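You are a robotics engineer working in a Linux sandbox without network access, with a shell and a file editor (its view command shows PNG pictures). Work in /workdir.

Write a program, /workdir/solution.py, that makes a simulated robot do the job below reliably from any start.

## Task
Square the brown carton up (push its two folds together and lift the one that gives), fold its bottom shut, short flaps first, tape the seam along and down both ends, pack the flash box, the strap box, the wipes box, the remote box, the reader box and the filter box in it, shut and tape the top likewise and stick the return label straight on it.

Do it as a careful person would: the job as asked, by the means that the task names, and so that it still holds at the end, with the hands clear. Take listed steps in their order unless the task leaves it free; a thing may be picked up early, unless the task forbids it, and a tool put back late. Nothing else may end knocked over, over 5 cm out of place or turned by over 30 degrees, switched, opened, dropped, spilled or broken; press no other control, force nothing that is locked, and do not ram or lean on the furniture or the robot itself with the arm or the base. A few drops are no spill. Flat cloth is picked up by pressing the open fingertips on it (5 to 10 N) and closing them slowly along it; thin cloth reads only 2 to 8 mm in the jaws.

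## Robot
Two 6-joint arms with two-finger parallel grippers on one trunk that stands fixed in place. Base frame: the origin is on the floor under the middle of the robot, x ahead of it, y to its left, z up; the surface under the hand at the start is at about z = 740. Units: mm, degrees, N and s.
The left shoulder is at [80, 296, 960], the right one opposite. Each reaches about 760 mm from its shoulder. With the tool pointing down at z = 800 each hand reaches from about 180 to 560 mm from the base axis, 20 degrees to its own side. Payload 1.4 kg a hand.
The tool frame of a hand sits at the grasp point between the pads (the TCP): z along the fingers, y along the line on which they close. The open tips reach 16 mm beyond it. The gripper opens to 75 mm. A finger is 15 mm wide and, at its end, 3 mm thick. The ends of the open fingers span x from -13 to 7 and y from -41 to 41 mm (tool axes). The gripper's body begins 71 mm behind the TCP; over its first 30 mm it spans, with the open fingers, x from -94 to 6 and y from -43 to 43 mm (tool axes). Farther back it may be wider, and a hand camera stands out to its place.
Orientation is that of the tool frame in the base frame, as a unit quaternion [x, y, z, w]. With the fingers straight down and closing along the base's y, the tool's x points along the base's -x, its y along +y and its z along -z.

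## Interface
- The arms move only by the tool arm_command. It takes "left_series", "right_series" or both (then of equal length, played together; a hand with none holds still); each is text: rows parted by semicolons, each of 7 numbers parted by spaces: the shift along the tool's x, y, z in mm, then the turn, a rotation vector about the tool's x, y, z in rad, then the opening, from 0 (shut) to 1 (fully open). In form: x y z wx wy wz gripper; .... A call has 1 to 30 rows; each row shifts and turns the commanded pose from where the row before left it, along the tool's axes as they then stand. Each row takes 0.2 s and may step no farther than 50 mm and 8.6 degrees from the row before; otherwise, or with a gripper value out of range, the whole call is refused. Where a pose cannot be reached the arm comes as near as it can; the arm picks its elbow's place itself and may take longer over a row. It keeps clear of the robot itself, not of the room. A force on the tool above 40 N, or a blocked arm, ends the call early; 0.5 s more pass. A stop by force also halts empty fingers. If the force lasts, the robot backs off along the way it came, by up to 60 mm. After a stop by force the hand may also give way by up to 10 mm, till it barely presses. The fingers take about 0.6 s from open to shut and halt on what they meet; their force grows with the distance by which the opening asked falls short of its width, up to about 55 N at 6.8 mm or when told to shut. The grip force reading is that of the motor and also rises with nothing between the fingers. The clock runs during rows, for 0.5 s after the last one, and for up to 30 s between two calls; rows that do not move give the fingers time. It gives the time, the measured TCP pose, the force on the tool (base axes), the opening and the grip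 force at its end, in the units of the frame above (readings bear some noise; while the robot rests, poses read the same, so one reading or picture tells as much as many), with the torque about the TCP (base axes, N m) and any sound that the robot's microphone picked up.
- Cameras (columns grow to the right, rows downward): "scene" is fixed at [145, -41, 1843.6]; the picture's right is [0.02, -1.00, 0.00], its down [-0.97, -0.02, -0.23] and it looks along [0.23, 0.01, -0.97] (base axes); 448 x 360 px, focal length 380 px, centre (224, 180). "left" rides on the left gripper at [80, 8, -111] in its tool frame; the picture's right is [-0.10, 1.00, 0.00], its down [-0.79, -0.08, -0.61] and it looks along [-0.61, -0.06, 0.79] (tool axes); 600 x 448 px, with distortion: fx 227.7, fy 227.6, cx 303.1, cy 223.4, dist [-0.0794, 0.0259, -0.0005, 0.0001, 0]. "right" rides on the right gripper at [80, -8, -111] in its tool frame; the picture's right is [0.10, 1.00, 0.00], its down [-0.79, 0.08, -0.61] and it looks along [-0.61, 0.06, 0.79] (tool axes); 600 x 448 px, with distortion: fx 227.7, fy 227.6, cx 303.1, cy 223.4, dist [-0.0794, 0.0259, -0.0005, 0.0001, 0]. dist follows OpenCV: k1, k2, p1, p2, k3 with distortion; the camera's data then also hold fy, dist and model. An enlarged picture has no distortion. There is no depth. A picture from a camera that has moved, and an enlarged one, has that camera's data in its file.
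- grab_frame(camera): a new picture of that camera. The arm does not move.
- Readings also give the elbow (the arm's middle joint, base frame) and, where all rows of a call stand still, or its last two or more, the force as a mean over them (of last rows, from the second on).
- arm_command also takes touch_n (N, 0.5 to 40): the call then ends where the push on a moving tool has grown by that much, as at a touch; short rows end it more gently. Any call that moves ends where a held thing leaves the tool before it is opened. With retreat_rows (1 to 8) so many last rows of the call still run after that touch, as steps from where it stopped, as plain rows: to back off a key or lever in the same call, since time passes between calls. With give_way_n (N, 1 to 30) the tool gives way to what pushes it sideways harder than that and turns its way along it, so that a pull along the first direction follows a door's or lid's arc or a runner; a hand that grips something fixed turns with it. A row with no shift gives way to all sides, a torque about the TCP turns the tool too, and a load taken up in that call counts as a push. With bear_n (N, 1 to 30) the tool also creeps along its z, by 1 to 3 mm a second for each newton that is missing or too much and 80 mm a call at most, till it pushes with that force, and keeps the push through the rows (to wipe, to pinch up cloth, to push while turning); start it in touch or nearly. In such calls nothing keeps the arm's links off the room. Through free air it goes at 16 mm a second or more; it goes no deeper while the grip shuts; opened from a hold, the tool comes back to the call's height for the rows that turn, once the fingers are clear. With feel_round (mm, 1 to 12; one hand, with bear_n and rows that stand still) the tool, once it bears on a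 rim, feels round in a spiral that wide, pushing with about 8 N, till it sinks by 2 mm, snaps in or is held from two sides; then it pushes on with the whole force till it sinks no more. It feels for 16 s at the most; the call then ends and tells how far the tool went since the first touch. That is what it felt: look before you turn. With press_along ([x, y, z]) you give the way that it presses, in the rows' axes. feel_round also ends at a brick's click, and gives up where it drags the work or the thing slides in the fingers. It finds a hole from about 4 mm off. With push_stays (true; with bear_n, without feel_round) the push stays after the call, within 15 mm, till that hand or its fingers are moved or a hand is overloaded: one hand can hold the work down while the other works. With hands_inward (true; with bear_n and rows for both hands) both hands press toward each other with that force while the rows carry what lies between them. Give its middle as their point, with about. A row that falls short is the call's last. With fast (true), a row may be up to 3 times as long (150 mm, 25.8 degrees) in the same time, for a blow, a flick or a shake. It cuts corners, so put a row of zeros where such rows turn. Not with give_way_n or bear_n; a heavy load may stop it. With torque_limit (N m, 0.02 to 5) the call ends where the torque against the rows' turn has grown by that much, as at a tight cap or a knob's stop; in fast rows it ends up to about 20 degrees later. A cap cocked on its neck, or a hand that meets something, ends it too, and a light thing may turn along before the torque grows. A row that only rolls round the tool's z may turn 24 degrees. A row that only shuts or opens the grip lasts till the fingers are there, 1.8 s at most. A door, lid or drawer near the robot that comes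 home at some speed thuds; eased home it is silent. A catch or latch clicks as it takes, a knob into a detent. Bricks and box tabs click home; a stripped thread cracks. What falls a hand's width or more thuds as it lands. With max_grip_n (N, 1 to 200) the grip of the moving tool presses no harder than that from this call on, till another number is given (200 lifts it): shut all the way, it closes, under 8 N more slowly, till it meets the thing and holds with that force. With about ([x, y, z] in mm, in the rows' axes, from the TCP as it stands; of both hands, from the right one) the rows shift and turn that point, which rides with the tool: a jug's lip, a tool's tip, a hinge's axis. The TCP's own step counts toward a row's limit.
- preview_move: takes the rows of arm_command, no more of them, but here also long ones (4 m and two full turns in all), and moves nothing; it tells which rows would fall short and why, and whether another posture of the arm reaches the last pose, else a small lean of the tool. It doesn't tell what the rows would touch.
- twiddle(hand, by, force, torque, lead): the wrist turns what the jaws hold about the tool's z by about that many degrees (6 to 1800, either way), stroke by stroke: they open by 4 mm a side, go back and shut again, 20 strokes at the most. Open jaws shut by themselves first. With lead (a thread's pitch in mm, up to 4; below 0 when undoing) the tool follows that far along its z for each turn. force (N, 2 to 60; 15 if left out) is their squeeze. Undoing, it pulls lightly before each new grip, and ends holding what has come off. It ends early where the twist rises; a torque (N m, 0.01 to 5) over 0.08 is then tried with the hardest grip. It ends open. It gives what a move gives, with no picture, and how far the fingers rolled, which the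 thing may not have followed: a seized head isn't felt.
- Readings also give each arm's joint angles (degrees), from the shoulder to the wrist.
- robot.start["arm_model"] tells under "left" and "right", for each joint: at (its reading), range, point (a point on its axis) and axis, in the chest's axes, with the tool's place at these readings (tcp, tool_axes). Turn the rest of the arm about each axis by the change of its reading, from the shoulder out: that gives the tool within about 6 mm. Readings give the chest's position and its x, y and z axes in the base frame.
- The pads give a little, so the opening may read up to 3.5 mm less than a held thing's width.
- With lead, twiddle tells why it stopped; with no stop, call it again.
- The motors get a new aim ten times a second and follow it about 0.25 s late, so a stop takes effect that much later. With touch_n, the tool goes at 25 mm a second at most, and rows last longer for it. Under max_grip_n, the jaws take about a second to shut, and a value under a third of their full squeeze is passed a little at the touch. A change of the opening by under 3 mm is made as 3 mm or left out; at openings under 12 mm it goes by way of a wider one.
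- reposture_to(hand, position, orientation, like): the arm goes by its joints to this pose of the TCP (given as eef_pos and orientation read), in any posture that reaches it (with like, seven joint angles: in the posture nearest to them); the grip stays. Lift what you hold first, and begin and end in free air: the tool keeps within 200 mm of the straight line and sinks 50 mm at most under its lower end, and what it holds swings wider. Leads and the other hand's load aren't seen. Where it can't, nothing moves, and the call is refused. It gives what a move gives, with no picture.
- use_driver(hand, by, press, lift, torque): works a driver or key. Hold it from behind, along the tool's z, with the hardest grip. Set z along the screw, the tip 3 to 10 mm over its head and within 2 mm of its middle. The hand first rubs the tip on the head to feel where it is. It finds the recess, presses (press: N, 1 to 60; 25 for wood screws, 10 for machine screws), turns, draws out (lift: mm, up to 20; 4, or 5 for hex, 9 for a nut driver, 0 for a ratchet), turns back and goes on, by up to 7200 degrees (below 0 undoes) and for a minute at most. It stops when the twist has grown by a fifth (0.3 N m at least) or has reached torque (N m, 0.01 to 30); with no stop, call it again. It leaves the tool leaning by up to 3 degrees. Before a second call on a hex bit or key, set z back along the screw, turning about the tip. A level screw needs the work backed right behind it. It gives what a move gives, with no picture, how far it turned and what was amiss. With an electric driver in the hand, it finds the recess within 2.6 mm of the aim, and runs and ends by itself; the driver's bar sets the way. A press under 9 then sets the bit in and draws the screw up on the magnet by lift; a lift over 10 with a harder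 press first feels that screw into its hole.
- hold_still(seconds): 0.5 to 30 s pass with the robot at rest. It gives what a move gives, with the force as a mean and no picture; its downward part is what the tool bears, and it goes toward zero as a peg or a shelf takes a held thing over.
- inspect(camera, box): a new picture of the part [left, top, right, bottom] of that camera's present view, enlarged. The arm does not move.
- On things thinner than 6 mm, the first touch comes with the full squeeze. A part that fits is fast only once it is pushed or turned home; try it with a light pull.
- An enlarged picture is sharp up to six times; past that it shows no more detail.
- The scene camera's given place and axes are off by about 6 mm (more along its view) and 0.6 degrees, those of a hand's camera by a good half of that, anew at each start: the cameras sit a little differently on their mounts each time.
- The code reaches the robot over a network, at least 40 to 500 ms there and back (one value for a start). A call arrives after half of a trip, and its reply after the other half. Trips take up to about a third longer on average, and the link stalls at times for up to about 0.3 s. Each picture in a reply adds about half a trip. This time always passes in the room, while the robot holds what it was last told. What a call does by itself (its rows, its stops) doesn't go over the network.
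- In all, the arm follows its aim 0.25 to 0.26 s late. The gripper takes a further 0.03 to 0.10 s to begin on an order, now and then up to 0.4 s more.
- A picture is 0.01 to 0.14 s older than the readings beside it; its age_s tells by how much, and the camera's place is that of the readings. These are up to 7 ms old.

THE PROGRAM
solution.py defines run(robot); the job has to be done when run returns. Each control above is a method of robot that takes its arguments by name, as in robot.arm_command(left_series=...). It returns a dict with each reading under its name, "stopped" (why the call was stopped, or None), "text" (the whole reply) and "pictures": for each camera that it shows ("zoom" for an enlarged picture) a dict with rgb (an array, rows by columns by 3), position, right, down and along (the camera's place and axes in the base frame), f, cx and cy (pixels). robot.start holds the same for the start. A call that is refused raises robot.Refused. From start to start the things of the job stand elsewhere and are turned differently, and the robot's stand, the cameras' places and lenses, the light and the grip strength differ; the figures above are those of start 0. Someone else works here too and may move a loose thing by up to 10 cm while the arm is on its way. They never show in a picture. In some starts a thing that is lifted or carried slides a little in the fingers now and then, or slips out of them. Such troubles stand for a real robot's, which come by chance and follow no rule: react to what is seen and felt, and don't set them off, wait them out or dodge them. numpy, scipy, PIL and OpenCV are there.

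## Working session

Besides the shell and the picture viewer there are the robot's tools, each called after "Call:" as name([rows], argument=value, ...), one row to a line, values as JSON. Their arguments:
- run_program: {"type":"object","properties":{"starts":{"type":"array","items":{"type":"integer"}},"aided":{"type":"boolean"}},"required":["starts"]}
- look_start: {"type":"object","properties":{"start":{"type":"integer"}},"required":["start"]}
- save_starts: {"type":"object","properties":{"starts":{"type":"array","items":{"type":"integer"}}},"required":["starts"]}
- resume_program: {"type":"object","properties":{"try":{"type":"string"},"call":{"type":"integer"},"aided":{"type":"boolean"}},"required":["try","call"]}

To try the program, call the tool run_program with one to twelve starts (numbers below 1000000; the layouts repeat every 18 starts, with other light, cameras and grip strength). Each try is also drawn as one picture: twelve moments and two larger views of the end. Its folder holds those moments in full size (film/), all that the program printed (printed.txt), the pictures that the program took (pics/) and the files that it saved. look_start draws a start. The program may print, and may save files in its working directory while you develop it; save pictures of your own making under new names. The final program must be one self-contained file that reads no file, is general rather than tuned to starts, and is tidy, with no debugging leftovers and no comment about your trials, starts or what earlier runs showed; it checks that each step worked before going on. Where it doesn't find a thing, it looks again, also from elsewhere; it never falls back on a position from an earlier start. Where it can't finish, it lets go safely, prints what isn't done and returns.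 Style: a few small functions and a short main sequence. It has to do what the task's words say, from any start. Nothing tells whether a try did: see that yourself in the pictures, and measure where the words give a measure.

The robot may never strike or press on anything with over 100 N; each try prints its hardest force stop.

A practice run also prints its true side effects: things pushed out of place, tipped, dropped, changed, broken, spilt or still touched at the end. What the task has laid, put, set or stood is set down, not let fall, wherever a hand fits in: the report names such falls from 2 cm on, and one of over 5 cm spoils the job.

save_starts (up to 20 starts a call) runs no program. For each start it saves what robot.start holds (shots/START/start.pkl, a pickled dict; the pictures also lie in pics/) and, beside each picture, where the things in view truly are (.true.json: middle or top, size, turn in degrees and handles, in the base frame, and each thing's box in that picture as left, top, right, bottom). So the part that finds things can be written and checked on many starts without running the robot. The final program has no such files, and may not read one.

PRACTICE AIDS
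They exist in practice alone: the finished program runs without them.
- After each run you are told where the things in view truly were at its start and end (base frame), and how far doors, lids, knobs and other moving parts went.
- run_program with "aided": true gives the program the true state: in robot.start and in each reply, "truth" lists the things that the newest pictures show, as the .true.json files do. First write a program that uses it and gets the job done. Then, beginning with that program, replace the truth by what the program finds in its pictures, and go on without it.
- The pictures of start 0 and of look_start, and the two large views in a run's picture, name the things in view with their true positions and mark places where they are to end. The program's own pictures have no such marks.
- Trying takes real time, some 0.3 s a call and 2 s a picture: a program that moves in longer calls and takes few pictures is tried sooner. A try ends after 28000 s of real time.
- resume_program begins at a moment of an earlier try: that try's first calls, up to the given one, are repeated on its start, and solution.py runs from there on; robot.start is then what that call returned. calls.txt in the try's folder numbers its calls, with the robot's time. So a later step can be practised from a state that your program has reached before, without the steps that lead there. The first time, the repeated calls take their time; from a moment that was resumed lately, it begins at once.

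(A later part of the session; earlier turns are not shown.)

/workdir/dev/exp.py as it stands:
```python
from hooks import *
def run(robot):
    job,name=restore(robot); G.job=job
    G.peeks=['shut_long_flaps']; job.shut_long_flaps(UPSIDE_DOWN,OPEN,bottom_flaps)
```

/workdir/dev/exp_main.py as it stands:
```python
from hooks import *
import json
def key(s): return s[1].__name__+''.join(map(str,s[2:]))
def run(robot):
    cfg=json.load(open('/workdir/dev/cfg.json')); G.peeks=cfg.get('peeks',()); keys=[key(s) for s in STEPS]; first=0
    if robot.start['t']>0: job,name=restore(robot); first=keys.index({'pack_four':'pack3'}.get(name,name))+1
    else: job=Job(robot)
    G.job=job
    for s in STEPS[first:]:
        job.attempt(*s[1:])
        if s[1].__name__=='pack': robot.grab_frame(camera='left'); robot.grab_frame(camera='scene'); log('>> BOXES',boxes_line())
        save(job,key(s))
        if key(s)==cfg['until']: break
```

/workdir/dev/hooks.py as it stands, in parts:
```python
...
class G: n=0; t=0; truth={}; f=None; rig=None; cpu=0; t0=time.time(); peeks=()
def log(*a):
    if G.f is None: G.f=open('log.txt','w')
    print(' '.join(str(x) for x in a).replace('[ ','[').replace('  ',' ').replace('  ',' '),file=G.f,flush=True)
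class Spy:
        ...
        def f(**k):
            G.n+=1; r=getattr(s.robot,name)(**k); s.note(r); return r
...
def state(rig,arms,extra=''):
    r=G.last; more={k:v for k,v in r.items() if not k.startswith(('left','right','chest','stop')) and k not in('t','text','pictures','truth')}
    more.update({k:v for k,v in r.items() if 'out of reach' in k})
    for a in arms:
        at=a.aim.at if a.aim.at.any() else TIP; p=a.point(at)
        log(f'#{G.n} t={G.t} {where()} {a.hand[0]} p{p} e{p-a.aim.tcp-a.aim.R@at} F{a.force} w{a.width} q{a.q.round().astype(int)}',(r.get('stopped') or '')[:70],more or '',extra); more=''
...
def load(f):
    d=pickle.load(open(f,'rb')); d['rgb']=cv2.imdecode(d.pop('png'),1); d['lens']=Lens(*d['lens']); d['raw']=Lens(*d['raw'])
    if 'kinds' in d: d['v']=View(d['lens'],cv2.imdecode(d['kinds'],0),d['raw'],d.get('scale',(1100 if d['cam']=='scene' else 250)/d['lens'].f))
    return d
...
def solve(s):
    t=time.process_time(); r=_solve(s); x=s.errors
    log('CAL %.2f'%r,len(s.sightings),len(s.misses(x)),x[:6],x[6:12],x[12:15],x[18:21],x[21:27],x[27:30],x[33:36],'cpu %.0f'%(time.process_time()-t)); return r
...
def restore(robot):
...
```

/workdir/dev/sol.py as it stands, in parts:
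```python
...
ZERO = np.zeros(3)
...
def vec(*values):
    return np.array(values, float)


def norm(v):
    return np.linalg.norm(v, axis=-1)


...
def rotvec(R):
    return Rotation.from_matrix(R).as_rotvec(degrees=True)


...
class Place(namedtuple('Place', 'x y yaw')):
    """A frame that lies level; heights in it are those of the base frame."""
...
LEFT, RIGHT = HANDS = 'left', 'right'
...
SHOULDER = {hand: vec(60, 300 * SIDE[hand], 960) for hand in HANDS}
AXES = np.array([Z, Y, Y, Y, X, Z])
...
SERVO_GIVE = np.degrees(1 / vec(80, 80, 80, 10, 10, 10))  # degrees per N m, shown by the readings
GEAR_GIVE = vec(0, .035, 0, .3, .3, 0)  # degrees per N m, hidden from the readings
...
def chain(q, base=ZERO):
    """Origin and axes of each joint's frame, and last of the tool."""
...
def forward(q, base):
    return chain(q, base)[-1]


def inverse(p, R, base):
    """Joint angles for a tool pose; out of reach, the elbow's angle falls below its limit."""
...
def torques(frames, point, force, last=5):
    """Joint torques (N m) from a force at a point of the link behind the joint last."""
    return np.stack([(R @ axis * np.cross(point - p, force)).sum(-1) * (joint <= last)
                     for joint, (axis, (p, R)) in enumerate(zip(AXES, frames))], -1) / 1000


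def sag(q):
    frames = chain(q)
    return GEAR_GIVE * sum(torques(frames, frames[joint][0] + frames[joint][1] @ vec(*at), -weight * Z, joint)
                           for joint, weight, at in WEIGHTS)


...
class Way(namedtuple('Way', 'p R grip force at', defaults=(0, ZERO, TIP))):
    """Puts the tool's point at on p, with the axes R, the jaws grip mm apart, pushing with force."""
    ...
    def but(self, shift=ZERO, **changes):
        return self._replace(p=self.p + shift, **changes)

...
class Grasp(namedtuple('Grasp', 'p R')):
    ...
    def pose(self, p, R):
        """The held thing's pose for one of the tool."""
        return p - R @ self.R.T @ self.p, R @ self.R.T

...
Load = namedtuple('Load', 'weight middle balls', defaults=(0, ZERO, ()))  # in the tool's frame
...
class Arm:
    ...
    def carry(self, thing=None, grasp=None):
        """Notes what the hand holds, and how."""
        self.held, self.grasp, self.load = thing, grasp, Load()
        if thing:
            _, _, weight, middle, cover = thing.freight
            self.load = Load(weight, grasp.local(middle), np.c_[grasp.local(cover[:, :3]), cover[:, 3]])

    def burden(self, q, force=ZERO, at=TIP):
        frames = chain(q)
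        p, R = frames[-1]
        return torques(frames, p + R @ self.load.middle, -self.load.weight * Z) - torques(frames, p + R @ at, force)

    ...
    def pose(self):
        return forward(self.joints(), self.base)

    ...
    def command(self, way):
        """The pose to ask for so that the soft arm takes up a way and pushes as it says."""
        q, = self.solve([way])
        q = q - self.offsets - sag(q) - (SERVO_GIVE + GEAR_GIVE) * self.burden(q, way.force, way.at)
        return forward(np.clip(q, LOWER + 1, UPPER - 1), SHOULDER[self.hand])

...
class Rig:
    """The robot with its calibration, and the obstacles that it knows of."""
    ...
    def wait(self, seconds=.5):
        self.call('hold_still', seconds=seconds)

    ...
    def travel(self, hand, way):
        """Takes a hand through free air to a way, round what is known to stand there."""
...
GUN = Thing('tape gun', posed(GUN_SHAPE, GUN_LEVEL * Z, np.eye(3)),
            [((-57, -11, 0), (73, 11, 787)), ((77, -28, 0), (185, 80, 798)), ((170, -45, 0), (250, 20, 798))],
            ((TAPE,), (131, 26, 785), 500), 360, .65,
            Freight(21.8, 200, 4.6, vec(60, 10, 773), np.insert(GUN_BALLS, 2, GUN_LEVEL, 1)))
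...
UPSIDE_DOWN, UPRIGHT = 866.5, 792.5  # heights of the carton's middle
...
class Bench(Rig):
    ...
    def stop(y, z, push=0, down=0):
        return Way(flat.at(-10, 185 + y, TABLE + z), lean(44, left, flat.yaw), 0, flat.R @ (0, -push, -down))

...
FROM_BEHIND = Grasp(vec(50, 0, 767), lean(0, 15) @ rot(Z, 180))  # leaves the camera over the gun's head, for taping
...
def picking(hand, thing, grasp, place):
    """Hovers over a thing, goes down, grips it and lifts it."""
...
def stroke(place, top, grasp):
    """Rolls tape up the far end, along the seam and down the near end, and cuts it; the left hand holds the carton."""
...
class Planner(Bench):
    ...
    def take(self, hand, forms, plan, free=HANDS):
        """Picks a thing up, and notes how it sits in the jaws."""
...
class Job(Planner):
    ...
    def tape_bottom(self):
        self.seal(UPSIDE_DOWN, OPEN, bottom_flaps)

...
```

```bash
cd /workdir; V="travel|swivel|recover" W=200 tools/ll 9 "." 70 | sed 's/ t=[0-9.]*//; s/ w0.0//; s/shut_long_flaps//' | tail -22
```

```text
@267 /approach/find carton [474.3 -8 -23] in[479 -4 911] -22.0
@273 /approach/find carton [472.3 -6 -21.5] lbf=86 lw=87 rbf=86 in[479 -4 911] -22.0
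#274 /approach l p[502.5 106 1027.3] e[1.8 -0.9 -4.7] F[-2 0.2 -0.6] 
#274 /approach r p[417 -109.1 1033.1] e[1.1 -1.2 1.1] F[-1.8 0.6 -1.3] w62.4 
#275 /approach l p[489 74.6 943.2] e[2.2 3 -3.8] F[0 1.2 0.4] 
#275 /approach r p[427.1 -74.4 973.1] e[-2.7 -1.9 0.1] F[-0.5 -0.9 -0.1] w62.1 
#280  l p[487.8 73.8 943.3] e[1.8 4.1 -3.7] F[-1.5 1.7 -1.3] 
#280  r p[451.8 -27.3 919.3] e[-16.3 -2.5 0.8] F[-1.8 -1 9.9] w62.4 
>> fbf=90 lbf=90 lw=89 rbf=90 in[482 -4 911] -21.0
#282  l p[490.8 79.3 944.5] e[1.1 0.2 -2.5] F[-1.9 -0.1 -1.4] 
#282  r p[449.1 -27 915.7] e[-19.4 -3.2 -2.8] F[-3.3 -1.4 16.4] w62.9 
>> fbf=90 lbf=90 lw=89 rbf=90 in[482 -4 911] -21.0
#284  l p[489 74 970.8] e[2.2 2.4 -2.2] F[2.6 0.2 1.1] 
>> fbf=90 lbf=90 lw=89 rbf=90 in[482 -4 911] -21.0
#286  l p[461.8 26.6 921.7] e[15.4 8.4 3.2] F[2.9 2.7 9.9] 
#286  r p[450.9 -27.3 916.3] e[-17.5 -3.5 -2.2] F[-1.5 -3.2 17.5] w62.7 
>> bbf=90 fbf=90 lbf=90 lw=89 rbf=90 in[482 -4 911] -21.0
#288  l p[439.5 -0.5 920.2] e[9.6 3.8 1.2] F[0.3 1.1 13.5] 
>> bbf=89 fbf=90 lbf=90 lw=89 rbf=90 in[481 -4 911] -21.0
#290  r p[452.4 -66 1004.9] e[0.8 0.6 -3.6] F[0.1 0.4 0.3] w62.4 
>> bbf=89 fbf=90 lbf=90 lw=89 rbf=90 in[481 -5 911] -21.0
@291  carton [472.3 -6 -21.5] 
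```

```bash
cd /workdir; cp dev/exp_main.py dev/exp.py
```

```text
(no output)
```

Call:
resume_program(try="111_start9", call=243, aided=true)

```text
start 9: the program ran to its end; ended at 587 s after 81 calls; force stops 0; side effects: rt gun is still touched; picture: runs/116_start9/film.png
truly, at the start (base frame, mm): brown carton middle [542.0, 69.0, 742.0], turned -105.0 degrees; flash box middle [675.0, 360.0, 764.0], turned -88.0 degrees; brown carton inside top [499.0, 81.0, 818.0], turned -105.0 degrees; strap box middle [678.0, 270.0, 760.0], turned -88.0 degrees; wipes box middle [470.0, 352.0, 758.0], turned -88.0 degrees; remote box middle [465.0, 262.0, 757.0], turned -88.0 degrees; reader box middle [568.0, 266.0, 755.0], turned -88.0 degrees; filter box middle [570.0, 356.0, 754.0], turned -88.0 degrees; return label middle [607.0, -470.0, 815.0], turned -84.0 degrees; brown carton back bottom flap middle [418.0, -53.0, 751.0], turned to 0.0 degrees (shut 90.0, open 0.0); brown carton right bottom flap middle [412.0, -87.0, 744.0], turned to -0.0 degrees (shut 90.0, open 0.0); brown carton back wall middle [503.0, -76.0, 751.0], turned to 178.0 degrees (shut 90.0, open 0.0); brown carton front bottom flap middle [457.0, 92.0, 742.0], turned to 0.0 degrees (shut 90.0, open 0.0); brown carton left bottom flap middle [469.0, 125.0, 748.0], turned to 0.0 degrees (shut 90.0, open 0.0); brown carton back top flap middle [589.0, -99.0, 751.0], turned to 0.0 degrees (shut 90.0, open 0.0); brown carton left wall middle [551.0, 103.0, 748.0], turned to 2.0 degrees (shut 90.0, open 0.0)
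truly, at the end (base frame, mm): brown carton middle [442.0, -76.0, 866.0], turned -23.0 degrees; flash box middle [675.0, 360.0, 764.0], turned -88.0 degrees; brown carton inside top [472.0, -6.0, 911.0], turned -23.0 degrees; strap box middle [678.0, 270.0, 760.0], turned -88.0 degrees; wipes box middle [470.0, 352.0, 758.0], turned -88.0 degrees; remote box middle [465.0, 262.0, 757.0], turned -88.0 degrees; reader box middle [568.0, 266.0, 755.0], turned -88.0 degrees; filter box middle [570.0, 356.0, 754.0], turned -88.0 degrees; return label middle [607.0, -470.0, 815.0], turned -84.0 degrees; red tape gun middle [447.0, -470.0, 851.0], turned 57.0 degrees; brown carton back bottom flap middle [495.0, 36.0, 940.0], turned to 52.4 degrees (shut 90.0, open 0.0); label feeder middle [632.0, -468.0, 777.0], turned -84.0 degrees; brown carton left bottom flap middle [406.0, 21.0, 914.0], turned to 88.6 degrees (shut 90.0, open 0.0); brown carton back wall middle [506.0, 63.0, 866.0], turned to 91.9 degrees (shut 90.0, open 0.0); brown carton front bottom flap middle [454.0, -48.0, 940.0], turned to 53.2 degrees (shut 90.0, open 0.0); brown carton right bottom flap middle [543.0, -34.0, 914.0], turned to 88.5 degrees (shut 90.0, open 0.0)
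truly, parts that move: brown carton back bottom flap turns from 90 (shut) to 0 (open) degrees: 0 at the start, -1.9 to 90.3 on the way, 52.4 at the end; brown carton right bottom flap turns from 90 (shut) to 0 (open) degrees: -0 at the start, -0 to 90.8 on the way, 88.5 at the end; brown carton back wall turns from 90 (shut) to 0 (open) degrees: 178 at the start, 91.3 to 178 on the way, 91.9 at the end; brown carton front bottom flap turns from 90 (shut) to 0 (open) degrees: 0 at the start, 0 to 90.4 on the way, 53.2 at the end; brown carton left bottom flap turns from 90 (shut) to 0 (open) degrees: 0 at the start, 0 to 91.1 on the way, 88.6 at the end; brown carton back top flap turns from 90 (shut) to 0 (open) degrees: 0 at the start, 0 to 3.6 on the way, 3.5 at the end; brown carton left wall turns from 90 (shut) to 0 (open) degrees: 2 at the start, 2 to 88.7 on the way, 88.1 at the end; brown carton right wall turns from 90 (shut) to 0 (open) degrees: 88.5 at the start, 87.4 to 88.5 on the way, 87.4 at the end
```

```bash
cd /workdir; tools/sm 116 | cut -c1-260
```

```text
== 116_start9 last:  |  rej 0
 after : #299 t=550.3 tape_bottom/seal/travel r p[556.2 -35.2 1116.3] e[-0. 0. -0.] F[1. -0.8 -3.1] w21.8 stopped in row 12 (right hand): the arm was blocked; the commanded pos 
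 after : FAIL travel:430 < seal:1701 < tape_bottom:1790 the right arm was stopped on its way
 after : #303 t=556.8 recover r p[554.1 -33.5 1111.1] e[0. -0. -0.] F[-0.3 0.3 -3.8] w21.8 stopped in row 2 (right hand): the arm was blocked; the commanded pose 
 after : FAIL travel:430 < hover:1462 < approach:1475 < shut_long_flaps:1688 < seal:1698 < tape_bottom:1790 the left arm was stopped on its way
 after : FAIL travel:430 < hover:1462 < approach:1475 < shut_long_flaps:1688 < seal:1698 < tape_bottom:1790 the left arm was stopped on its way
 after : FAIL travel:430 < hover:1462 < approach:1475 < shut_long_flaps:1688 < seal:1698 < tape_bottom:1790 the left arm was stopped on its way
 after : EXC travel:430 < hover:1462 < approach:1475 < shut_long_flaps:1688 < seal:1698 < tape_bottom:1790 < attempt:1818 sol.Failed: the left arm was stopped on its way
```

```bash
cd /workdir; Q=1 V="swivel" W=260 tools/ll 9 "^#28[5-9]" 40 | sed 's/ t=[0-9.]*//; s/ w0.0//; s/shut_long_flaps//; s/tape_bottom.//'; sed -n '299,305p' runs/116_start9/calls.txt | cut -c1-400;  head -3 runs/116_start9/calls.txt | cut -c1-300; wc -l runs/116_start9/calls.txt
```

```text
#288 seal/take/approach r p[380.5 -527.1 832.8] e[-0.8 -1.2 2.7] F[0.2 -0.4 -1] w59.3 q[-49 35 93 51 -17 72] 
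#289 seal/take/approach r p[386.2 -516.9 751.7] e[-1.5 -0.7 1.7] F[-0.2 -0.2 0.6] w59.3 q[-47 43 100 36 -17 74] 
#293 seal/take r p[385.4 -517 750.8] e[-2.3 -0.8 0.7] F[-2.1 0.9 -0.2] w21.8 q[-47 43 100 36 -17 74] 
#294 seal/take r p[379.5 -525.5 837.1] e[-1.9 0.5 -2.9] F[0.2 -0.5 -5.1] w21.8 q[-49 34 93 52 -17 72] 
@297 seal/find carton [471.3 -10.5 -23] bbf=90 fbf=90 lbf=91 lw=89 rbf=91 in[481 -9 911] -22.0
#298 seal/travel r p[598.5 -288.8 1086.3] e[0.4 -2.6 -1.6] F[-0.1 0.3 -5.1] w21.8 q[-7 17 77 24 -29 -11] 
#299 seal/travel r p[556.2 -35.2 1116.3] e[-0 0 -0] F[1 -0.8 -3.1] w21.8 q[18 17 79 13 -42 -40] stopped in row 12 (right hand): the arm was blocked; the commanded pos 
FAIL travel:430 < seal:1701 < 1790 the right arm was stopped on its way
>> bbf=76 fbf=77 lbf=89 lw=88 rbf=89 in[479 -9 911] -22.0
#301 recover l p[448.1 -10.8 1007] e[10 -3.4 69.7] F[0.4 1.1 -0.5] w9.9 q[-17 31 90 9 67 -45] 
#302 recover l p[440 34.3 1123.2] e[2 19.3 64.7] F[-2.5 -1.5 -1.2] w9.9 q[-12 26 70 45 71 -35] 
#303 recover r p[554.1 -33.5 1111.1] e[0 -0 -0] F[-0.3 0.3 -3.8] w21.8 q[18 18 80 13 -42 -39] stopped in row 2 (right hand): the arm was blocked; the commanded pose 
#304 recover r p[530.5 -55.6 1269.2] e[-14.1 0.3 34.9] F[-3.1 0.1 -6.6] w21.8 q[16 21 43 38 -44 -41] 
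#305 recover/lay/travel r p[544.4 -440.8 947.1] e[38.2 4.5 22.4] F[0.2 -1.4 -3.5] w21.8 q[-29 34 72 45 -29 42] 
#306 recover/lay/travel r p[430.4 -522.1 833.3] e[50.2 5.5 1.5] F[-0.3 -0.5 -3.2] w21.8 q[-45 38 90 46 -22 75] 
@308 seal//find carton [464.8 -9.5 -23] bbf=52 fbf=53 lbf=89 rbf=88 in[472 -6 911] -23.0
@309 /approach/find carton [464.3 -9.5 -23.3] bbf=52 fbf=53 lbf=89 rbf=88 in[472 -6 911] -23.0
#310 approach/hover/travel l p[502.7 111.1 1080.7] e[6.5 8.6 48.7] F[0 -0.5 0.9] q[-10 24 61 56 31 -15] 
FAIL travel:430 < hover:1462 < approach:1475 < :1688 < seal:1698 < 1790 the left arm was stopped on its way
>> bbf=52 fbf=53 lbf=89 rbf=88 in[472 -6 911] -23.0
#312 recover/lay/travel r p[429.3 -522 832.9] e[49 5.6 1.1] F[0.4 -0.6 -3.8] w21.8 q[-45 38 90 46 -22 75] 
@314 seal//find carton [465.3 -8.5 -23.3] bbf=52 fbf=53 lbf=89 rbf=88 in[472 -6 911] -23.0
@315 /approach/find carton [465.3 -8 -23.5] bbf=52 fbf=53 lbf=89 rbf=88 in[472 -6 911] -23.0
#316 approach/hover/travel l p[503.4 111.9 1081.9] e[5.7 8 49.9] F[-1.3 0 -0.7] q[-10 24 60 56 31 -14] 
FAIL travel:430 < hover:1462 < approach:1475 < :1688 < seal:1698 < 1790 the left arm was stopped on its way
>> bbf=52 fbf=53 lbf=89 rbf=88 in[472 -6 911] -23.0
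#318 recover/lay/travel r p[429.3 -522 832.9] e[49 5.6 1.1] F[0.1 0.4 -4] w21.8 q[-45 38 90 46 -22 75] 
@320 seal//find carton [464.8 -8 -23.8] bbf=52 fbf=53 lbf=89 rbf=88 in[472 -6 911] -23.0
@321 /approach/find carton [465.8 -8 -23.8] bbf=52 fbf=53 lbf=89 rbf=88 in[472 -6 911] -23.0
#322 approach/hover/travel l p[505.3 112 1085.9] e[6.6 8.2 53.9] F[-0.1 -0.7 -0.6] q[-10 25 59 57 31 -14] 
FAIL travel:430 < hover:1462 < approach:1475 < :1688 < seal:1698 < 1790 the left arm was stopped on its way
>> bbf=52 fbf=53 lbf=89 rbf=88 in[472 -6 911] -23.0
#324 recover/lay/travel r p[429.3 -522 832.9] e[49 5.6 1.1] F[-0.1 0.5 -4.1] w21.8 q[-45 38 90 46 -22 75] 
EXC travel:430 < hover:1462 < approach:1475 < :1688 < seal:1698 < 1790 < attempt:1818 sol.Failed: the left arm was stopped on its way
299 550.3 s arm_command
300 550.6 s grab_frame
301 552.4 s arm_command
302 555.0 s arm_command
303 556.8 s arm_command
304 559.8 s arm_command
305 566.5 s arm_command
1 5.5 s arm_command
2 6.5 s reposture_to
3 12.6 s arm_command
324 runs/116_start9/calls.txt
```

```bash
cd /workdir; ls runs/116_start9/film runs/116_start9/pics | tr '\n' ' ' | cut -c1-900; grep -h "blocked" runs/*/log.txt runs/*/printed.txt 2>/dev/null | sed 's/.*stopped in/stopped in/' | cut -c1-330 | sort | uniq -c | sort -k1nr | awk 'length>110' | head -8
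```

```text
runs/116_start9/film: 00_441s.png 01_469s.png 02_469s.png 03_495s.png 04_524s.png 05_551s.png 06_551s.png 07_575s.png 08_580s.png 09_585s.png 10_585s.png 11_587s.png  runs/116_start9/pics: 285_zoom.json 285_zoom.png 286_zoom.json 286_zoom.png 287_zoom.json 287_zoom.png 290_zoom.json 290_zoom.png 291_zoom.json 291_zoom.png 295_zoom.json 295_zoom.png 296_zoom.json 296_zoom.png 304_zoom.json 304_zoom.png 305_zoom.json 305_zoom.png 309_zoom.json 309_zoom.png 310_zoom.json 310_zoom.png 311_zoom.json 311_zoom.png 316_zoom.json 316_zoom.png 317_zoom.json 317_zoom.png 318_zoom.json 318_zoom.png 326_zoom.json 326_zoom.png 330_zoom.json 330_zoom.png 331_zoom.json 331_zoom.png 335_zoom.json 335_zoom.png 336_zoom.json 336_zoom.png 340_zoom.json 340_zoom.png 341_zoom.json 341_zoom.png 344_scene.json 344_scene.png 352_zoom.json 352_zoom.png 353_zoom.json 353_zoom.png 355_scene.json 355_scene.png 358_z
      1 #28 t=26.0  l tip[383.7 121.6 744.6] e[0. 0. 0.] r[0. 0. 0.] F[ 0.3 -0.1  0.4] w0.0 q[ 17  38 113  17  69  22] row 2 (right hand): the arm was blocked; the commanded pose is now the measured one 
      1 #28 t=26.0  r tip[ 379.3 -260.9  765. ] e[0. 0. 0.] r[0. 0. 0.] F[-0.5 -0.2  0.9] w0.0 q[  2  20 134   6  83   8] row 2 (right hand): the arm was blocked; the commanded pose is now the measured one 
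      1 #3 t=22.6  l tip[383.9 122.3 744.5] e[0. 0. 0.] r[0. 0. 0.] F[ 0.4 -0.6 -0.2] w0.0 q[ 17  37 115  15  69  24] row 7 (right hand): the arm was blocked; the commanded pose is now the measured one 
      1 #3 t=22.6  r tip[ 407.1 -260.4  782.3] e[0. 0. 0.] r[0. 0. 0.] F[-0.4  0.3 -0.4] w0.0 q[  2  17 135   0  84   9] row 7 (right hand): the arm was blocked; the commanded pose is now the measured one 
```

View /workdir/runs/116_start9/film/05_551s.png

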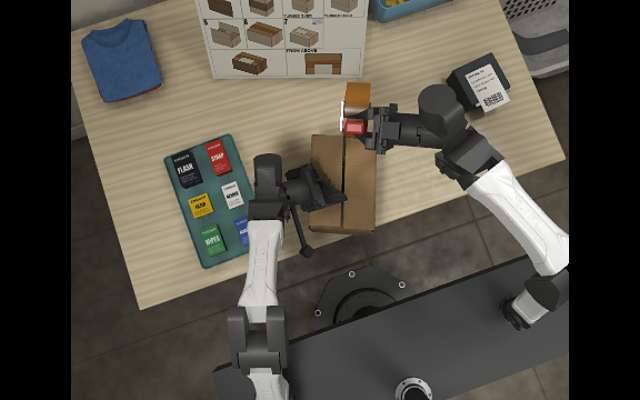

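```bash
cd /workdir; cat > dev/exp.py <<'E'
from hooks import *
_p=Rig.play
def play(s,rows,o):
    r=_p(s,rows,o)
    if r:
        log('TEXT',G.last['text'])
        for a in rows:
            for w,(p,R) in rows[a]: log('row',a.hand,w.tcp,p,inverse(p,R,SHOULDER[a.hand]))
        for c in 'left','right','scene': s.robot.grab_frame(camera=c)
        log(G.truth.get('red tape gun')); s.wait(); state(s,s.arms.values()); raise SystemError
    return r
Rig.play=play
def run(robot):
    job,name=restore(robot); G.job=job
    job.tape_bottom()
E
```

```text
(no output)
```

Call:
resume_program(try="111_start9", call=243, aided=true)

```text
start 9: the program ran to its end; ended at 553 s after 60 calls; force stops 0; side effects: rt carton front bottom is still touched; rt gun is still touched; rt carton back bottom is still touched; picture: runs/117_start9/film.png
truly, at the start (base frame, mm): brown carton middle [542.0, 69.0, 742.0], turned -105.0 degrees; flash box middle [675.0, 360.0, 764.0], turned -88.0 degrees; brown carton inside top [499.0, 81.0, 818.0], turned -105.0 degrees; strap box middle [678.0, 270.0, 760.0], turned -88.0 degrees; wipes box middle [470.0, 352.0, 758.0], turned -88.0 degrees; remote box middle [465.0, 262.0, 757.0], turned -88.0 degrees; reader box middle [568.0, 266.0, 755.0], turned -88.0 degrees; filter box middle [570.0, 356.0, 754.0], turned -88.0 degrees; return label middle [607.0, -470.0, 815.0], turned -84.0 degrees; brown carton back bottom flap middle [418.0, -53.0, 751.0], turned to 0.0 degrees (shut 90.0, open 0.0); brown carton right bottom flap middle [412.0, -87.0, 744.0], turned to -0.0 degrees (shut 90.0, open 0.0); brown carton back wall middle [503.0, -76.0, 751.0], turned to 178.0 degrees (shut 90.0, open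 0.0); brown carton front bottom flap middle [457.0, 92.0, 742.0], turned to 0.0 degrees (shut 90.0, open 0.0); brown carton left bottom flap middle [469.0, 125.0, 748.0], turned to 0.0 degrees (shut 90.0, open 0.0); brown carton back top flap middle [589.0, -99.0, 751.0], turned to 0.0 degrees (shut 90.0, open 0.0); brown carton left wall middle [551.0, 103.0, 748.0], turned to 2.0 degrees (shut 90.0, open 0.0)
truly, at the end (base frame, mm): brown carton middle [452.0, -80.0, 866.0], turned -21.0 degrees; flash box middle [675.0, 360.0, 764.0], turned -88.0 degrees; brown carton inside top [479.0, -8.0, 911.0], turned -21.0 degrees; strap box middle [678.0, 270.0, 760.0], turned -88.0 degrees; wipes box middle [470.0, 352.0, 758.0], turned -88.0 degrees; remote box middle [465.0, 262.0, 757.0], turned -88.0 degrees; reader box middle [568.0, 266.0, 755.0], turned -88.0 degrees; filter box middle [570.0, 356.0, 754.0], turned -88.0 degrees; return label middle [607.0, -470.0, 815.0], turned -84.0 degrees; brown carton left bottom flap middle [412.0, 16.0, 914.0], turned to 89.3 degrees (shut 90.0, open 0.0); brown carton front bottom flap middle [465.0, -45.0, 926.0], turned to 76.9 degrees (shut 90.0, open 0.0); brown carton back bottom flap middle [498.0, 28.0, 927.0], turned to 75.3 degrees (shut 90.0, open 0.0); red tape gun middle [585.0, -62.0, 1084.0], turned -34.0 degrees; brown carton left wall middle [377.0, 31.0, 866.0], turned to 87.9 degrees (shut 90.0, open 0.0); brown carton back wall middle [511.0, 62.0, 866.0], turned to 92.1 degrees (shut 90.0, open 0.0); brown carton right bottom flap middle [551.0, -33.0, 914.0], turned to 89.3 degrees (shut 90.0, open 0.0)
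truly, parts that move: brown carton back bottom flap turns from 90 (shut) to 0 (open) degrees: 0 at the start, -1.8 to 90.3 on the way, 75.3 at the end; brown carton right bottom flap turns from 90 (shut) to 0 (open) degrees: -0 at the start, -0 to 90.5 on the way, 89.3 at the end; brown carton back wall turns from 90 (shut) to 0 (open) degrees: 178 at the start, 91.3 to 178 on the way, 92.1 at the end; brown carton front bottom flap turns from 90 (shut) to 0 (open) degrees: 0 at the start, 0 to 90.4 on the way, 76.9 at the end; brown carton left bottom flap turns from 90 (shut) to 0 (open) degrees: 0 at the start, 0 to 90.6 on the way, 89.3 at the end; brown carton back top flap turns from 90 (shut) to 0 (open) degrees: 0 at the start, 0 to 2.7 on the way, 2.7 at the end; brown carton left wall turns from 90 (shut) to 0 (open) degrees: 2 at the start, 2 to 88.7 on the way, 87.9 at the end; brown carton right wall turns from 90 (shut) to 0 (open) degrees: 88.5 at the start, 87.4 to 88.5 on the way, 87.4 at the end
```

```bash
cd /workdir; Q=1 V="swivel" W=400 tools/ll 9 "^#29[7-9]" 60 | sed 's/ t=[0-9.]*//; s/ w0.0//; s/shut_long_flaps//; s/tape_bottom.//' | cut -c1-330
```

```text
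#298 seal/travel r p[599.5 -286 1086.8] e[-0.6 -2.4 -1.5] F[0.5 -0.2 -4.3] w21.8 q[-7 18 76 25 -30 -11] 
#299 seal/travel r p[556.7 -31.8 1118.2] e[-0 0 0] F[0.7 -0.4 -2.8] w21.8 q[18 18 77 14 -43 -40] stopped in row 12 (right hand): the arm was blocked; the commanded pos 
TEXT t: 550.4
left_eef_pos: [440.5, 6.1, 946.4]
left_orientation: [0.001, 0.85, -0.526, 0.014]
left_wrist_force: [1.6, 0.4, 4.1]
left_wrist_torque: [-0.02, 0.0, -0.03]
left_gripper_width: 0.0
left_grip_force: 43.3
left_joint angles: [19.0, 34.4, 0.0, 91.6, 19.1, 32.9, 38.2]
left_elbow: [220.0, 245.1, 1178.2]
right_eef_pos: [548.5, -41.6, 1143.3]
right_orientation: [-0.556, 0.559, 0.19, 0.585]
right_wrist_force: [0.7, -0.4, -2.8]
right_wrist_torque: [0.09, -0.01, 0.02]
right_gripper_width: 21.8
right_grip_force: 55.4
right_joint angles: [18.3, 18.4, 0.0, 77.3, 13.7, 47.2, -40.3]
right_elbow: [158.0, -267.9, 1211.0]
right joints allow a turn about the tool's z of: [160.0, -70.0]
chest position: [0.1, -0.1, 960.0]
chest axes: [[1.0, 0.0, 0.0], [0.0, 1.0, 0.0], [0.0, 0.0, 1.0]]
stops so far: 1
stopped in row 12 (right hand): the arm was blocked; the commanded pose is now the measured one
row right [587.9 -269.9 1099.5] [596.5 -265.7 1157.6] [-4.8 15.9 74.7 18.9 -31.9 -14.1]
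row right [590.1 -249.7 1104] [597.8 -244.9 1163.4] [-2.7 16 74.5 17.5 -33 -16.8]
row right [590.5 -229.1 1108.8] [597.1 -223.9 1169.6] [-0.5 15.7 74.8 15.9 -34.1 -19.4]
row right [590.9 -208.4 1113.7] [596.4 -202.9 1175.7] [1.6 15.8 74.6 14.6 -35.2 -22.2]
row right [589.5 -187.6 1118.8] [593.8 -181.7 1182.1] [3.7 15.6 74.9 12.9 -36.3 -24.8]
row right [588.1 -166.7 1123.9] [591.1 -160.6 1188.4] [5.8 15.7 74.7 11.6 -37.4 -27.6]
row right [584.7 -145.7 1129.4] [586.3 -139.6 1195] [7.9 15.5 75 10 -38.5 -30.2]
row right [581.3 -124.8 1134.8] [581.6 -118.6 1201.6] [10 15.6 74.8 8.7 -39.6 -33]
row right [576 -104 1140.5] [574.7 -97.9 1208.3] [12.1 15.4 75.1 7.1 -40.7 -35.6]
row right [570.6 -83.1 1146.2] [567.9 -77.3 1215] [14.3 15.5 74.9 5.8 -41.9 -38.3]
row right [563 -62.2 1152.6] [558.8 -56.8 1222.3] [16.4 15.3 75.1 4.2 -42.9 -40.9]
row right [555.7 -42.2 1158.2] [550 -37.2 1228.7] [18.5 15.4 75 2.9 -44.1 -43.7]
{'name': 'red tape gun', 'centre': [585.0, -62.0, 1085.0], 'size': [307.0, 125.0, 58.0], 'yaw': -34.0, 'tilt': 86, 'foot_top_z': [917.0, 1252.0], 'handles': [[542.0, -38.0, 1166.0]], 'n': 302}
#303 seal/travel l p[436.9 -7.8 939.4] e[6.5 -2.8 20.4] F[-1.3 0.1 3.1] q[-19 34 92 19 57 -38] 
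#303 seal/travel r p[556.7 -31.8 1119.5] e[-0.1 -0 1.3] F[-0.6 -0.5 -3.1] w21.8 q[18 18 77 14 -43 -40] 
EXC play:10 < move:362 < go:386 < travel:428 < seal:1701 < 1790 SystemError
```

```bash
cd /workdir/dev; cat > /tmp/a.py <<'E'
from hooks import *
import re
for f,P in(('108_start0',Place(434,-28,-23.6)),('110_start1',Place(427,90,-19)),('111_start2',Place(458,60,-6)),('111_start9',Place(471,-10,-23))):
    j=pickle.load(open(f'/workdir/runs/{f}/s_shut_bottom.pk','rb'))['job']; a=j.right; a.carry(GUN,FROM_BEHIND)
    ph=stroke(P,UPSIDE_DOWN+52.5,FROM_BEHIND); out=[]
    for w in [w for p in ph for w in p.get('right',())][:4]+ph[-1]['right']:
        p,R=a.command(w); p0,R0=a.command(w.but(force=ZERO)); L=a.load; a.load=Load(); p1,R1=a.command(w.but(force=ZERO)); a.load=L
        out.append('%.0f/%.0f(%.1f)'%(norm(p-p1),norm(p0-p1),norm(rotvec(R1.T@R0))))
    print(f,out)
E
PYTHONPATH=.:$PYTHONPATH python3 /tmp/a.py; cd ..; grep -l "blocked" runs/*/log.txt runs/*/printed.txt 2>/dev/null | tr '\n' ' '; grep -h -B2 "blocked" runs/0[5-9]*/log.txt runs/10*/log.txt 2>/dev/null | cut -c1-220 | head -20
```

```text
108_start0 ['47/47(9.5)', '44/44(9.1)', '41/41(8.3)', '41/41(8.3)', '41/41(7.8)', '40/40(7.7)']
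110_start1 ['56/56(10.0)', '54/54(9.7)', '50/50(9.0)', '50/50(9.0)', '46/46(8.2)', '46/46(8.2)']
111_start2 ['49/49(9.4)', '48/48(9.0)', '34/34(6.9)', '42/42(7.8)', '50/50(9.4)', '49/49(9.4)']
111_start9 ['51/51(9.7)', '48/48(9.3)', '45/45(8.5)', '45/45(8.5)', '45/45(8.4)', '45/45(8.3)']
runs/015_start0/log.txt runs/016_start0/log.txt runs/095_start11/log.txt runs/104_start11/log.txt runs/116_start9/log.txt runs/117_start9/log.txt >> (15, 0) bbf=0 bw=178 fbf=0 lbf=0 lw=2 rbf=-0 rtf=-0 rw=2 in[473. 204. 820.]
 L [-27.4 115.6 742.5] [-2.1 14.6 2.4] R [-30.5 -244. 752.8] [-0.3 -14.4 -0.4]
#155 t=224.1 do l p[442. 314.9 742.2] e[0. -0. 0.] F[-0.4 -1.1 0.5] w0.0 q[17 43 109 16 32 -13] stopped in row 2 (right hand): the arm was blocked; the commanded pose 
#155 t=224.1 do r p[577.8 -16.8 759.5] e[-0. 0. -0.] F[-0.8 -1.9 -0.8] w35.1 q[22 56 86 -11 -21 21] stopped in row 2 (right hand): the arm was blocked; the commanded pose 
--
#736 t=1256.5 tape_top/seal r p[392.1 11.2 899.6] e[-3.9 1.1 -9.4] F[-1.6 0.1 1.1] w0.0 q[28 16 127 -14 -29 68] 
>> bbf=90 btf=90 ftf=90 ltf=90 lw=91 rtf=92 front[470. 151. 792.] -18.0
#738 t=1262.6 tape_top/seal l p[390.7 132.6 851.4] e[-0. -0. 0.] F[-0.1 -0.1 -0.1] w0.0 q[-29 19 111 32 -9 -5] stopped in row 24 (right hand): the arm was blocked; the commanded pos 
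#738 t=1262.6 tape_top/seal r p[429.7 75.6 855.7] e[0. -0. -0.] F[0.2 -0.6 -0.1] w0.0 q[32 36 113 -24 -31 71] stopped in row 24 (right hand): the arm was blocked; the commanded pos 
--
#758 t=1293.2 tape_top/seal r p[392.2 1.8 897.2] e[-3.7 -5.2 -11.8] F[-1. 0.3 -0.3] w0.0 q[28 15 127 -11 -27 68] 
>> bbf=90 btf=90 ftf=90 ltf=90 lw=91 rtf=92 front[473. 148. 792.] -19.0
#760 t=1299.3 tape_top/seal l p[386.8 121.4 851.6] e[0. -0. -0.] F[-1.1 0.1 0.2] w0.0 q[-30 20 110 33 -8 -6] stopped in row 24 (right hand): the arm was blocked; the commanded pos 
#760 t=1299.3 tape_top/seal r p[432.5 64.2 855.7] e[-0. -0. -0.] F[0.1 0.8 -0.2] w0.0 q[31 34 114 -23 -30 72] stopped in row 24 (right hand): the arm was blocked; the commanded pos 
```

```bash
cd /workdir; tools/ed <<'E'
sub(("""        self.force, self.width = vec(*reply[hand + '_wrist_force']), reply[hand + '_gripper_width']
""","""        self.force, self.torque = vec(*reply[hand + '_wrist_force']), vec(*reply[hand + '_wrist_torque'])
        self.width = reply[hand + '_gripper_width']
"""),
('''    def adopt(self):
        """Takes the measured pose as the commanded one, which it roughly is after a stop."""
        self.sent, self.aim, self.unsure = self.reading, Way(*self.pose(), self.aim.grip, ZERO, ZERO), True
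''','''    def commanded(self):
        """The pose that the motors pull toward, roughly, as their load shows it."""
        frames = chain(self.q)
        load = torques(frames, frames[-1][0], self.force) + [R @ axis @ self.torque for axis, (_, R) in zip(AXES, frames)]
        return forward(self.q - SERVO_GIVE * load, SHOULDER[self.hand])

    def adopt(self):
        """Goes on from where the arm is, after a stop."""
        self.sent, self.aim, self.unsure = self.commanded(), Way(*self.pose(), self.aim.grip, ZERO, ZERO), True
'''),
('''                arm.sent = start + line * ((arm.reading[0] - start) @ line) / max(line @ line, 1e-6), R
''','''                arm.sent = start + line * ((arm.sent[0] - start) @ line) / max(line @ line, 1e-6), R
        for arm in self.arms.values():
            if norm(arm.commanded()[0] - arm.sent[0]) > (20 if stopped else 40):
                arm.adopt()
'''))
E
cat > dev/exp.py <<'E'
from hooks import *
def run(robot):
    job,name=restore(robot); G.job=job; a=job.right
    def note(tag):
        r=G.last; log('>>',tag,(r.get('stopped') or '')[:48],'gap',a.sent[0]-a.reading[0],'est',a.commanded()[0]-a.sent[0],rotvec(a.sent[1].T@a.commanded()[1]),'F',a.force)
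    job.take(RIGHT,[GUN],lambda place:picking(RIGHT,GUN,FROM_BEHIND,place),[RIGHT]); note('took')
    w=stroke(Place(471,-10,-23),UPSIDE_DOWN+52.5,a.grasp)[0][RIGHT][0]
    def go(tag,way):
        for k in range(3):
            try: job.travel(RIGHT,way); note(tag); return
            except Failed: note(tag+' FAILED')
    go('hover',w)
    for step in 8,15,25,48:
        for tag,d in(('up',(0,0,60)),('side',(0,-80,0))):
            job.go(RIGHT,w.but(vec(*d)),step=step); note(f'{tag} {step}')
            if a.unsure: go('sync',w.but(vec(*d)))
            job.go(RIGHT,w,step=step); note(f'back {step}')
            if a.unsure: go('sync',w)
    for d in (0,-100,0),(0,-200,-40),(0,-100,-100),(60,-100,-100):
        job.go(RIGHT,w.but(vec(*d)),step=10); note(f'at {d}')
E
```

```text
(no output)
```

Call:
resume_program(try="111_start9", call=243, aided=true)

```text
start 9: the program ran to its end; ended at 531 s after 47 calls; force stops 0; side effects: rt gun is still touched; picture: runs/118_start9/film.png
truly, at the start (base frame, mm): brown carton middle [542.0, 69.0, 742.0], turned -105.0 degrees; flash box middle [675.0, 360.0, 764.0], turned -88.0 degrees; brown carton inside top [499.0, 81.0, 818.0], turned -105.0 degrees; strap box middle [678.0, 270.0, 760.0], turned -88.0 degrees; wipes box middle [470.0, 352.0, 758.0], turned -88.0 degrees; remote box middle [465.0, 262.0, 757.0], turned -88.0 degrees; reader box middle [568.0, 266.0, 755.0], turned -88.0 degrees; filter box middle [570.0, 356.0, 754.0], turned -88.0 degrees; return label middle [607.0, -470.0, 815.0], turned -84.0 degrees; brown carton back bottom flap middle [418.0, -53.0, 751.0], turned to 0.0 degrees (shut 90.0, open 0.0); brown carton right bottom flap middle [412.0, -87.0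, 744.0], turned to -0.0 degrees (shut 90.0, open 0.0); brown carton back wall middle [503.0, -76.0, 751.0], turned to 178.0 degrees (shut 90.0, open 0.0); brown carton front bottom flap middle [457.0, 92.0, 742.0], turned to 0.0 degrees (shut 90.0, open 0.0); brown carton left bottom flap middle [469.0, 125.0, 748.0], turned to 0.0 degrees (shut 90.0, open 0.0); brown carton back top flap middle [589.0, -99.0, 751.0], turned to 0.0 degrees (shut 90.0, open 0.0); brown carton left wall middle [551.0, 103.0, 748.0], turned to 2.0 degrees (shut 90.0, open 0.0)
truly, at the end (base frame, mm): brown carton middle [353.0, -24.0, 862.0], turned -89.0 degrees; flash box middle [675.0, 360.0, 764.0], turned -88.0 degrees; brown carton inside top [428.0, -23.0, 909.0], turned -89.0 degrees; strap box middle [678.0, 270.0, 760.0], turned -88.0 degrees; wipes box middle [470.0, 352.0, 758.0], turned -88.0 degrees; remote box middle [465.0, 262.0, 757.0], turned -88.0 degrees; reader box middle [568.0, 266.0, 755.0], turned -88.0 degrees; filter box middle [570.0, 356.0, 754.0], turned -88.0 degrees; return label middle [607.0, -470.0, 815.0], turned -84.0 degrees; red tape gun middle [651.0, -155.0, 1026.0], turned -20.0 degrees; brown carton back bottom flap middle [504.0, -26.0, 955.0], turned to 0.0 degrees (shut 90.0, open 0.0); brown carton right bottom flap middle [430.0, -99.0, 914.0], turned to 85.7 degrees (shut 90.0, open 0.0); brown carton back wall middle [507.0, -26.0, 866.0], turned to 91.5 degrees (shut 90.0, open 0.0); brown carton left bottom flap middle [427.0, 49.0, 914.0], turned to 86.2 degrees (shut 90.0, open 0.0); brown carton front bottom flap middle [351.0, -24.0, 951.0], turned to 0.1 degrees (shut 90.0, open 0.0); brown carton back top flap middle [509.0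, -26.0, 778.0], turned to 0.2 degrees (shut 90.0, open 0.0)
truly, parts that move: brown carton back bottom flap turns from 90 (shut) to 0 (open) degrees: 0 at the start, 0 to 0 on the way, 0 at the end; brown carton right bottom flap turns from 90 (shut) to 0 (open) degrees: -0 at the start, -0 to 85.7 on the way, 85.7 at the end; brown carton back wall turns from 90 (shut) to 0 (open) degrees: 178 at the start, 91.5 to 178 on the way, 91.5 at the end; brown carton front bottom flap turns from 90 (shut) to 0 (open) degrees: 0 at the start, 0 to 0.1 on the way, 0.1 at the end; brown carton left bottom flap turns from 90 (shut) to 0 (open) degrees: 0 at the start, 0 to 86.2 on the way, 86.2 at the end; brown carton back top flap turns from 90 (shut) to 0 (open) degrees: 0 at the start, 0 to 0.2 on the way, 0.2 at the end; brown carton left wall turns from 90 (shut) to 0 (open) degrees: 2 at the start, 2 to 88.5 on the way, 88.5 at the end; brown carton right wall turns from 90 (shut) to 0 (open) degrees: 88.5 at the start, 88.5 to 88.5 on the way, 88.5 at the end
```

```bash
cd /workdir; V="^#|^@" W=200 tools/ll 9 "." 60
```

```text
RESTORED /workdir/runs/111_start9/s_shut_bottom.pk miss 0.2
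>> took gap [6.4 1.6 17.5] est [2.4 2.6 0.9] [-0.6 1.4 0.4] F [0.1 0.4 -5.5]
>> hover gap [-3.2 -0.8 54.1] est [6.7 -2.1 11.7] [2.6 -0.5 -2.6] F [-2.3 -0.9 -5.6]
>> up 8 gap [-2.1 -0.9 45] est [-4.8 2.4 8.5] [0.7 -1.3 -1.2] F [-0.3 -1 -5]
>> back 8 stopped in row 8 (right hand): the arm was block gap [5.4 -0.7 37.8] est [0 0 0] [0 0 0] F [-0.4 0.5 -3.6]
>> sync gap [-2.7 -1.2 53.6] est [2.6 0.8 -10.8] [-0.7 1 1.2] F [0.3 0.3 -3.7]
>> side 8 gap [-2.6 -0.6 45.3] est [0.7 4.2 -10.8] [-0.9 0.5 1.8] F [0.3 -0.3 -3.2]
>> back 8 gap [1.3 0.9 46.1] est [-6.6 4.3 4.5] [-0.7 -1.4 -0.4] F [0.3 -1.1 -4.3]
>> up 15 gap [-3.4 -0.3 44.2] est [-1.2 1.6 11.2] [1.1 -1.6 -2] F [-1.3 -1.4 -5]
>> back 15 stopped in row 5 (right hand): the arm was block gap [1.3 2.1 30.2] est [0 0 0] [0 0 0] F [0.6 0.1 -3]
>> sync gap [-1.4 -0.1 50.8] est [6.2 -3.1 10.8] [2.5 -0.5 -2.6] F [-2.9 -1.1 -5.3]
>> side 15 gap [-3.1 -2.2 44.8] est [-1.6 5.6 -12.4] [-1.7 0.3 2.4] F [2.1 0.5 -2.9]
>> back 15 gap [-0.2 0.5 47] est [3 -1.2 -7.1] [-0 0.9 0.3] F [-1.1 -0.6 -3.1]
>> up 25 gap [-2 -0.6 42.3] est [0.4 -6.3 35.1] [4.8 -2.7 -5.6] F [-3.1 -0.9 -7.3]
>> back 25 stopped in row 3 (right hand): the arm was block gap [3 2.8 40.7] est [0 0 0] [0 0 0] F [-0.1 -0.4 -3.8]
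>> sync FAILED stopped in row 3 (right hand): the arm was block gap [6.6 -2.5 41.2] est [0 0 0] [0 0 0] F [-0.6 0.4 -4]
>> sync FAILED stopped in row 3 (right hand): the arm was block gap [7.1 -1 40.9] est [0 0 0] [0 0 0] F [-0.9 -0.1 -3.7]
>> sync gap [-2.1 -1.8 55.3] est [5.9 -2.4 -4.7] [0.8 0.8 -0.2] F [-0.8 0.4 -4.4]
>> side 25 gap [-4.1 0 46.4] est [-6.1 10 -20.2] [-3.7 -0.2 4.1] F [3.2 -0.6 -2.1]
>> back 25 gap [0.9 0.8 47.6] est [3.2 -4.6 12.3] [2.4 -0.2 -2.6] F [-2 -0.4 -5.3]
>> up 48 gap [-2.7 -0.9 44.3] est [4.8 -4.1 23.8] [4.3 -1.8 -4.8] F [-3.9 -2 -6.4]
>> back 48 stopped in row 2 (right hand): the arm was block gap [2.2 2.7 36.8] est [0 0 0] [0 0 0] F [0.4 0.1 -3.4]
>> sync FAILED stopped in row 3 (right hand): the arm was block gap [3.5 1.8 36.3] est [0 0 0] [0 0 0] F [-0.1 -0.3 -3.3]
>> sync FAILED stopped in row 3 (right hand): the arm was block gap [1 3 48.5] est [0 0 0] [0 0 0] F [0.6 0 -4.8]
>> sync FAILED stopped in row 3 (right hand): the arm was block gap [1.9 4.3 38.7] est [0 0 0] [0 0 0] F [0.3 -0.3 -3.5]
>> side 48 gap [-4.8 3.1 43.6] est [-3.6 3.1 -14] [-1.8 0.6 2.5] F [3.4 0.5 -2.7]
>> sync gap [-1.9 1.8 45.7] est [2.8 0.5 -1.7] [0.1 0 -0.7] F [-0.9 -0.7 -4.3]
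>> back 48 gap [1.1 -2.1 46.2] est [-4.4 2.5 5.1] [-0.5 -1 -0.6] F [1 0.4 -4.4]
>> at (0, -100, 0) gap [-2.9 -0.5 45.5] est [1.2 4.8 -7.3] [-0.9 -0 0.9] F [0.4 -0.7 -3.8]
>> at (0, -200, -40) gap [0.9 1.4 31.4] est [7.7 -8 11.5] [2.3 1.3 -3.8] F [-2.4 1.2 -5.1]
>> at (0, -100, -100) gap [4 2.7 35.6] est [-1.4 -0.2 -10.7] [-1.1 0.8 2.1] F [0.2 -0.4 -2.3]
>> at (60, -100, -100) gap [4.6 0.3 42.5] est [4.4 -3.5 14.1] [2.5 0.1 -3.2] F [-2.1 -0.1 -5.1]
```

```bash
cd /workdir/dev; cat > /tmp/a.py <<'E'
from hooks import *
def gap(a,w):
    q,=a.solve([w]); q=q-a.offsets-sag(q)-GEAR_GIVE*a.burden(q,w.force,w.at)
    return norm(a.command(w)[0]-forward(q,SHOULDER[a.hand])[0])
for f,P,H in(('108_start0',Place(434,-28,-23.6),UPSIDE_DOWN),('110_start1',Place(427,90,-19),UPSIDE_DOWN),('111_start9',Place(471,-10,-23),UPSIDE_DOWN),('111_start9',Place(494,0,-21),UPSIDE_DOWN),('111_start9',Place(450,60,-20),UPSIDE_DOWN),('111_start9',Place(450,60,-20),UPRIGHT)):
    j=pickle.load(open(f'/workdir/runs/{f}/s_shut_bottom.pk','rb'))['job']; a=j.right; a.carry(GUN,FROM_BEHIND)
    ph=stroke(P,H+52.5,FROM_BEHIND)
    print(P[:2],' | '.join(' '.join('%.0f/%.0f'%(gap(a,w),norm(w.force+4.6*Z)) for w in p.get('right',())) for p in ph))
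a=j.left
print(' | '.join(' '.join('%.0f/%.0f'%(gap(a,w),norm(w.force)) for w in p.get('left',())) for p in ph))
E
PYTHONPATH=.:$PYTHONPATH python3 /tmp/a.py; grep -E "seal r" ../runs/110_start1/log.txt | sed 's/ q\[[^]]*\]//' | sed -n '3,11p' | cut -c1-130
```

```text
(434, -28) 45/5 | 43/5 39/5 | 39/5 73/10 74/10 39/5 41/5 22/2 28/2 33/2 |  | 30/2 20/2 40/5 36/5 35/5 55/10 54/10 | 65/10 | 40/5 | 39/5 39/5
(427, 90) 54/5 | 52/5 49/5 | 49/5 79/10 80/10 48/5 50/5 26/2 31/2 35/2 |  | 31/2 23/2 44/5 42/5 41/5 66/10 65/10 | 75/10 | 45/5 | 44/5 44/5
(471, -10) 49/5 | 47/5 43/5 | 43/5 75/10 76/10 43/5 44/5 24/2 29/2 35/2 |  | 33/2 25/2 44/5 41/5 40/5 62/10 60/10 | 74/10 | 44/5 | 44/5 43/5
(494, 0) 50/5 | 48/5 44/5 | 44/5 77/10 78/10 44/5 45/5 24/2 30/2 36/2 |  | 36/2 29/2 47/5 45/5 43/5 68/10 66/10 | 82/10 | 47/5 | 46/5 46/5
(450, 60) 52/5 | 50/5 47/5 | 47/5 77/10 78/10 47/5 48/5 26/2 31/2 35/2 |  | 32/2 24/2 45/5 43/5 41/5 65/10 64/10 | 75/10 | 45/5 | 45/5 45/5
(450, 60) 53/5 | 50/5 47/5 | 47/5 76/10 76/10 47/5 48/5 26/2 31/2 35/2 |  | 32/2 23/2 43/5 41/5 39/5 63/10 62/10 | 73/10 | 44/5 | 43/5 44/5
58/12 |  | 58/12 53/13 53/13 58/12 58/12 58/12 58/12 58/12 | 0/0 0/0 59/12 | 59/12 59/12 59/12 59/12 59/12 107/21 107/21 |  | 59/12 | 0/0 0/0
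#303 t=486.7 tape_bottom/seal r p[562.1 47.5 978.8] e[-4.2 5. 4.8] F[0.4 -0.6 -3. ] w21.8 
#304 t=489.0 tape_bottom/seal r p[554.8 49.9 880.9] e[-2. 4.3 2.9] F[-1.3 -1.3 -4.4] w21.8 
#305 t=495.6 tape_bottom/seal r p[524.4 59.9 933.1] e[-3.5 4.8 -3.1] F[1.3 -0.3 -3.4] w21.8 
#306 t=502.4 tape_bottom/seal r p[466.8 74.1 922.4] e[-3.3 -0. -8.1] F[0.8 1.4 2.3] w21.8 
#307 t=505.0 tape_bottom/seal r p[449.5 79.4 922.5] e[-2.7 -0.5 -8. ] F[0.2 1. 3.2] w21.8 
#309 t=515.7 tape_bottom/seal r p[368.3 105.1 924.8] e[-1.9 -1.7 -5.7] F[1.7 0.2 4.1] w21.8 
#310 t=522.4 tape_bottom/seal r p[298.1 136.8 925.1] e[-5.9 8.2 4.5] F[-0.1 0.3 -4.1] w21.8 
#311 t=526.7 tape_bottom/seal r p[318.6 121.4 882.7] e[10.4 -5.8 13.7] F[-7.1 3.7 -2. ] w21.8 
#312 t=529.3 tape_bottom/seal r p[319.9 122.5 876.8] e[11.7 -4.7 7.8] F[-8.3 2.4 -2.8] w21.8 {'heard': 'rip, snap'} 
```

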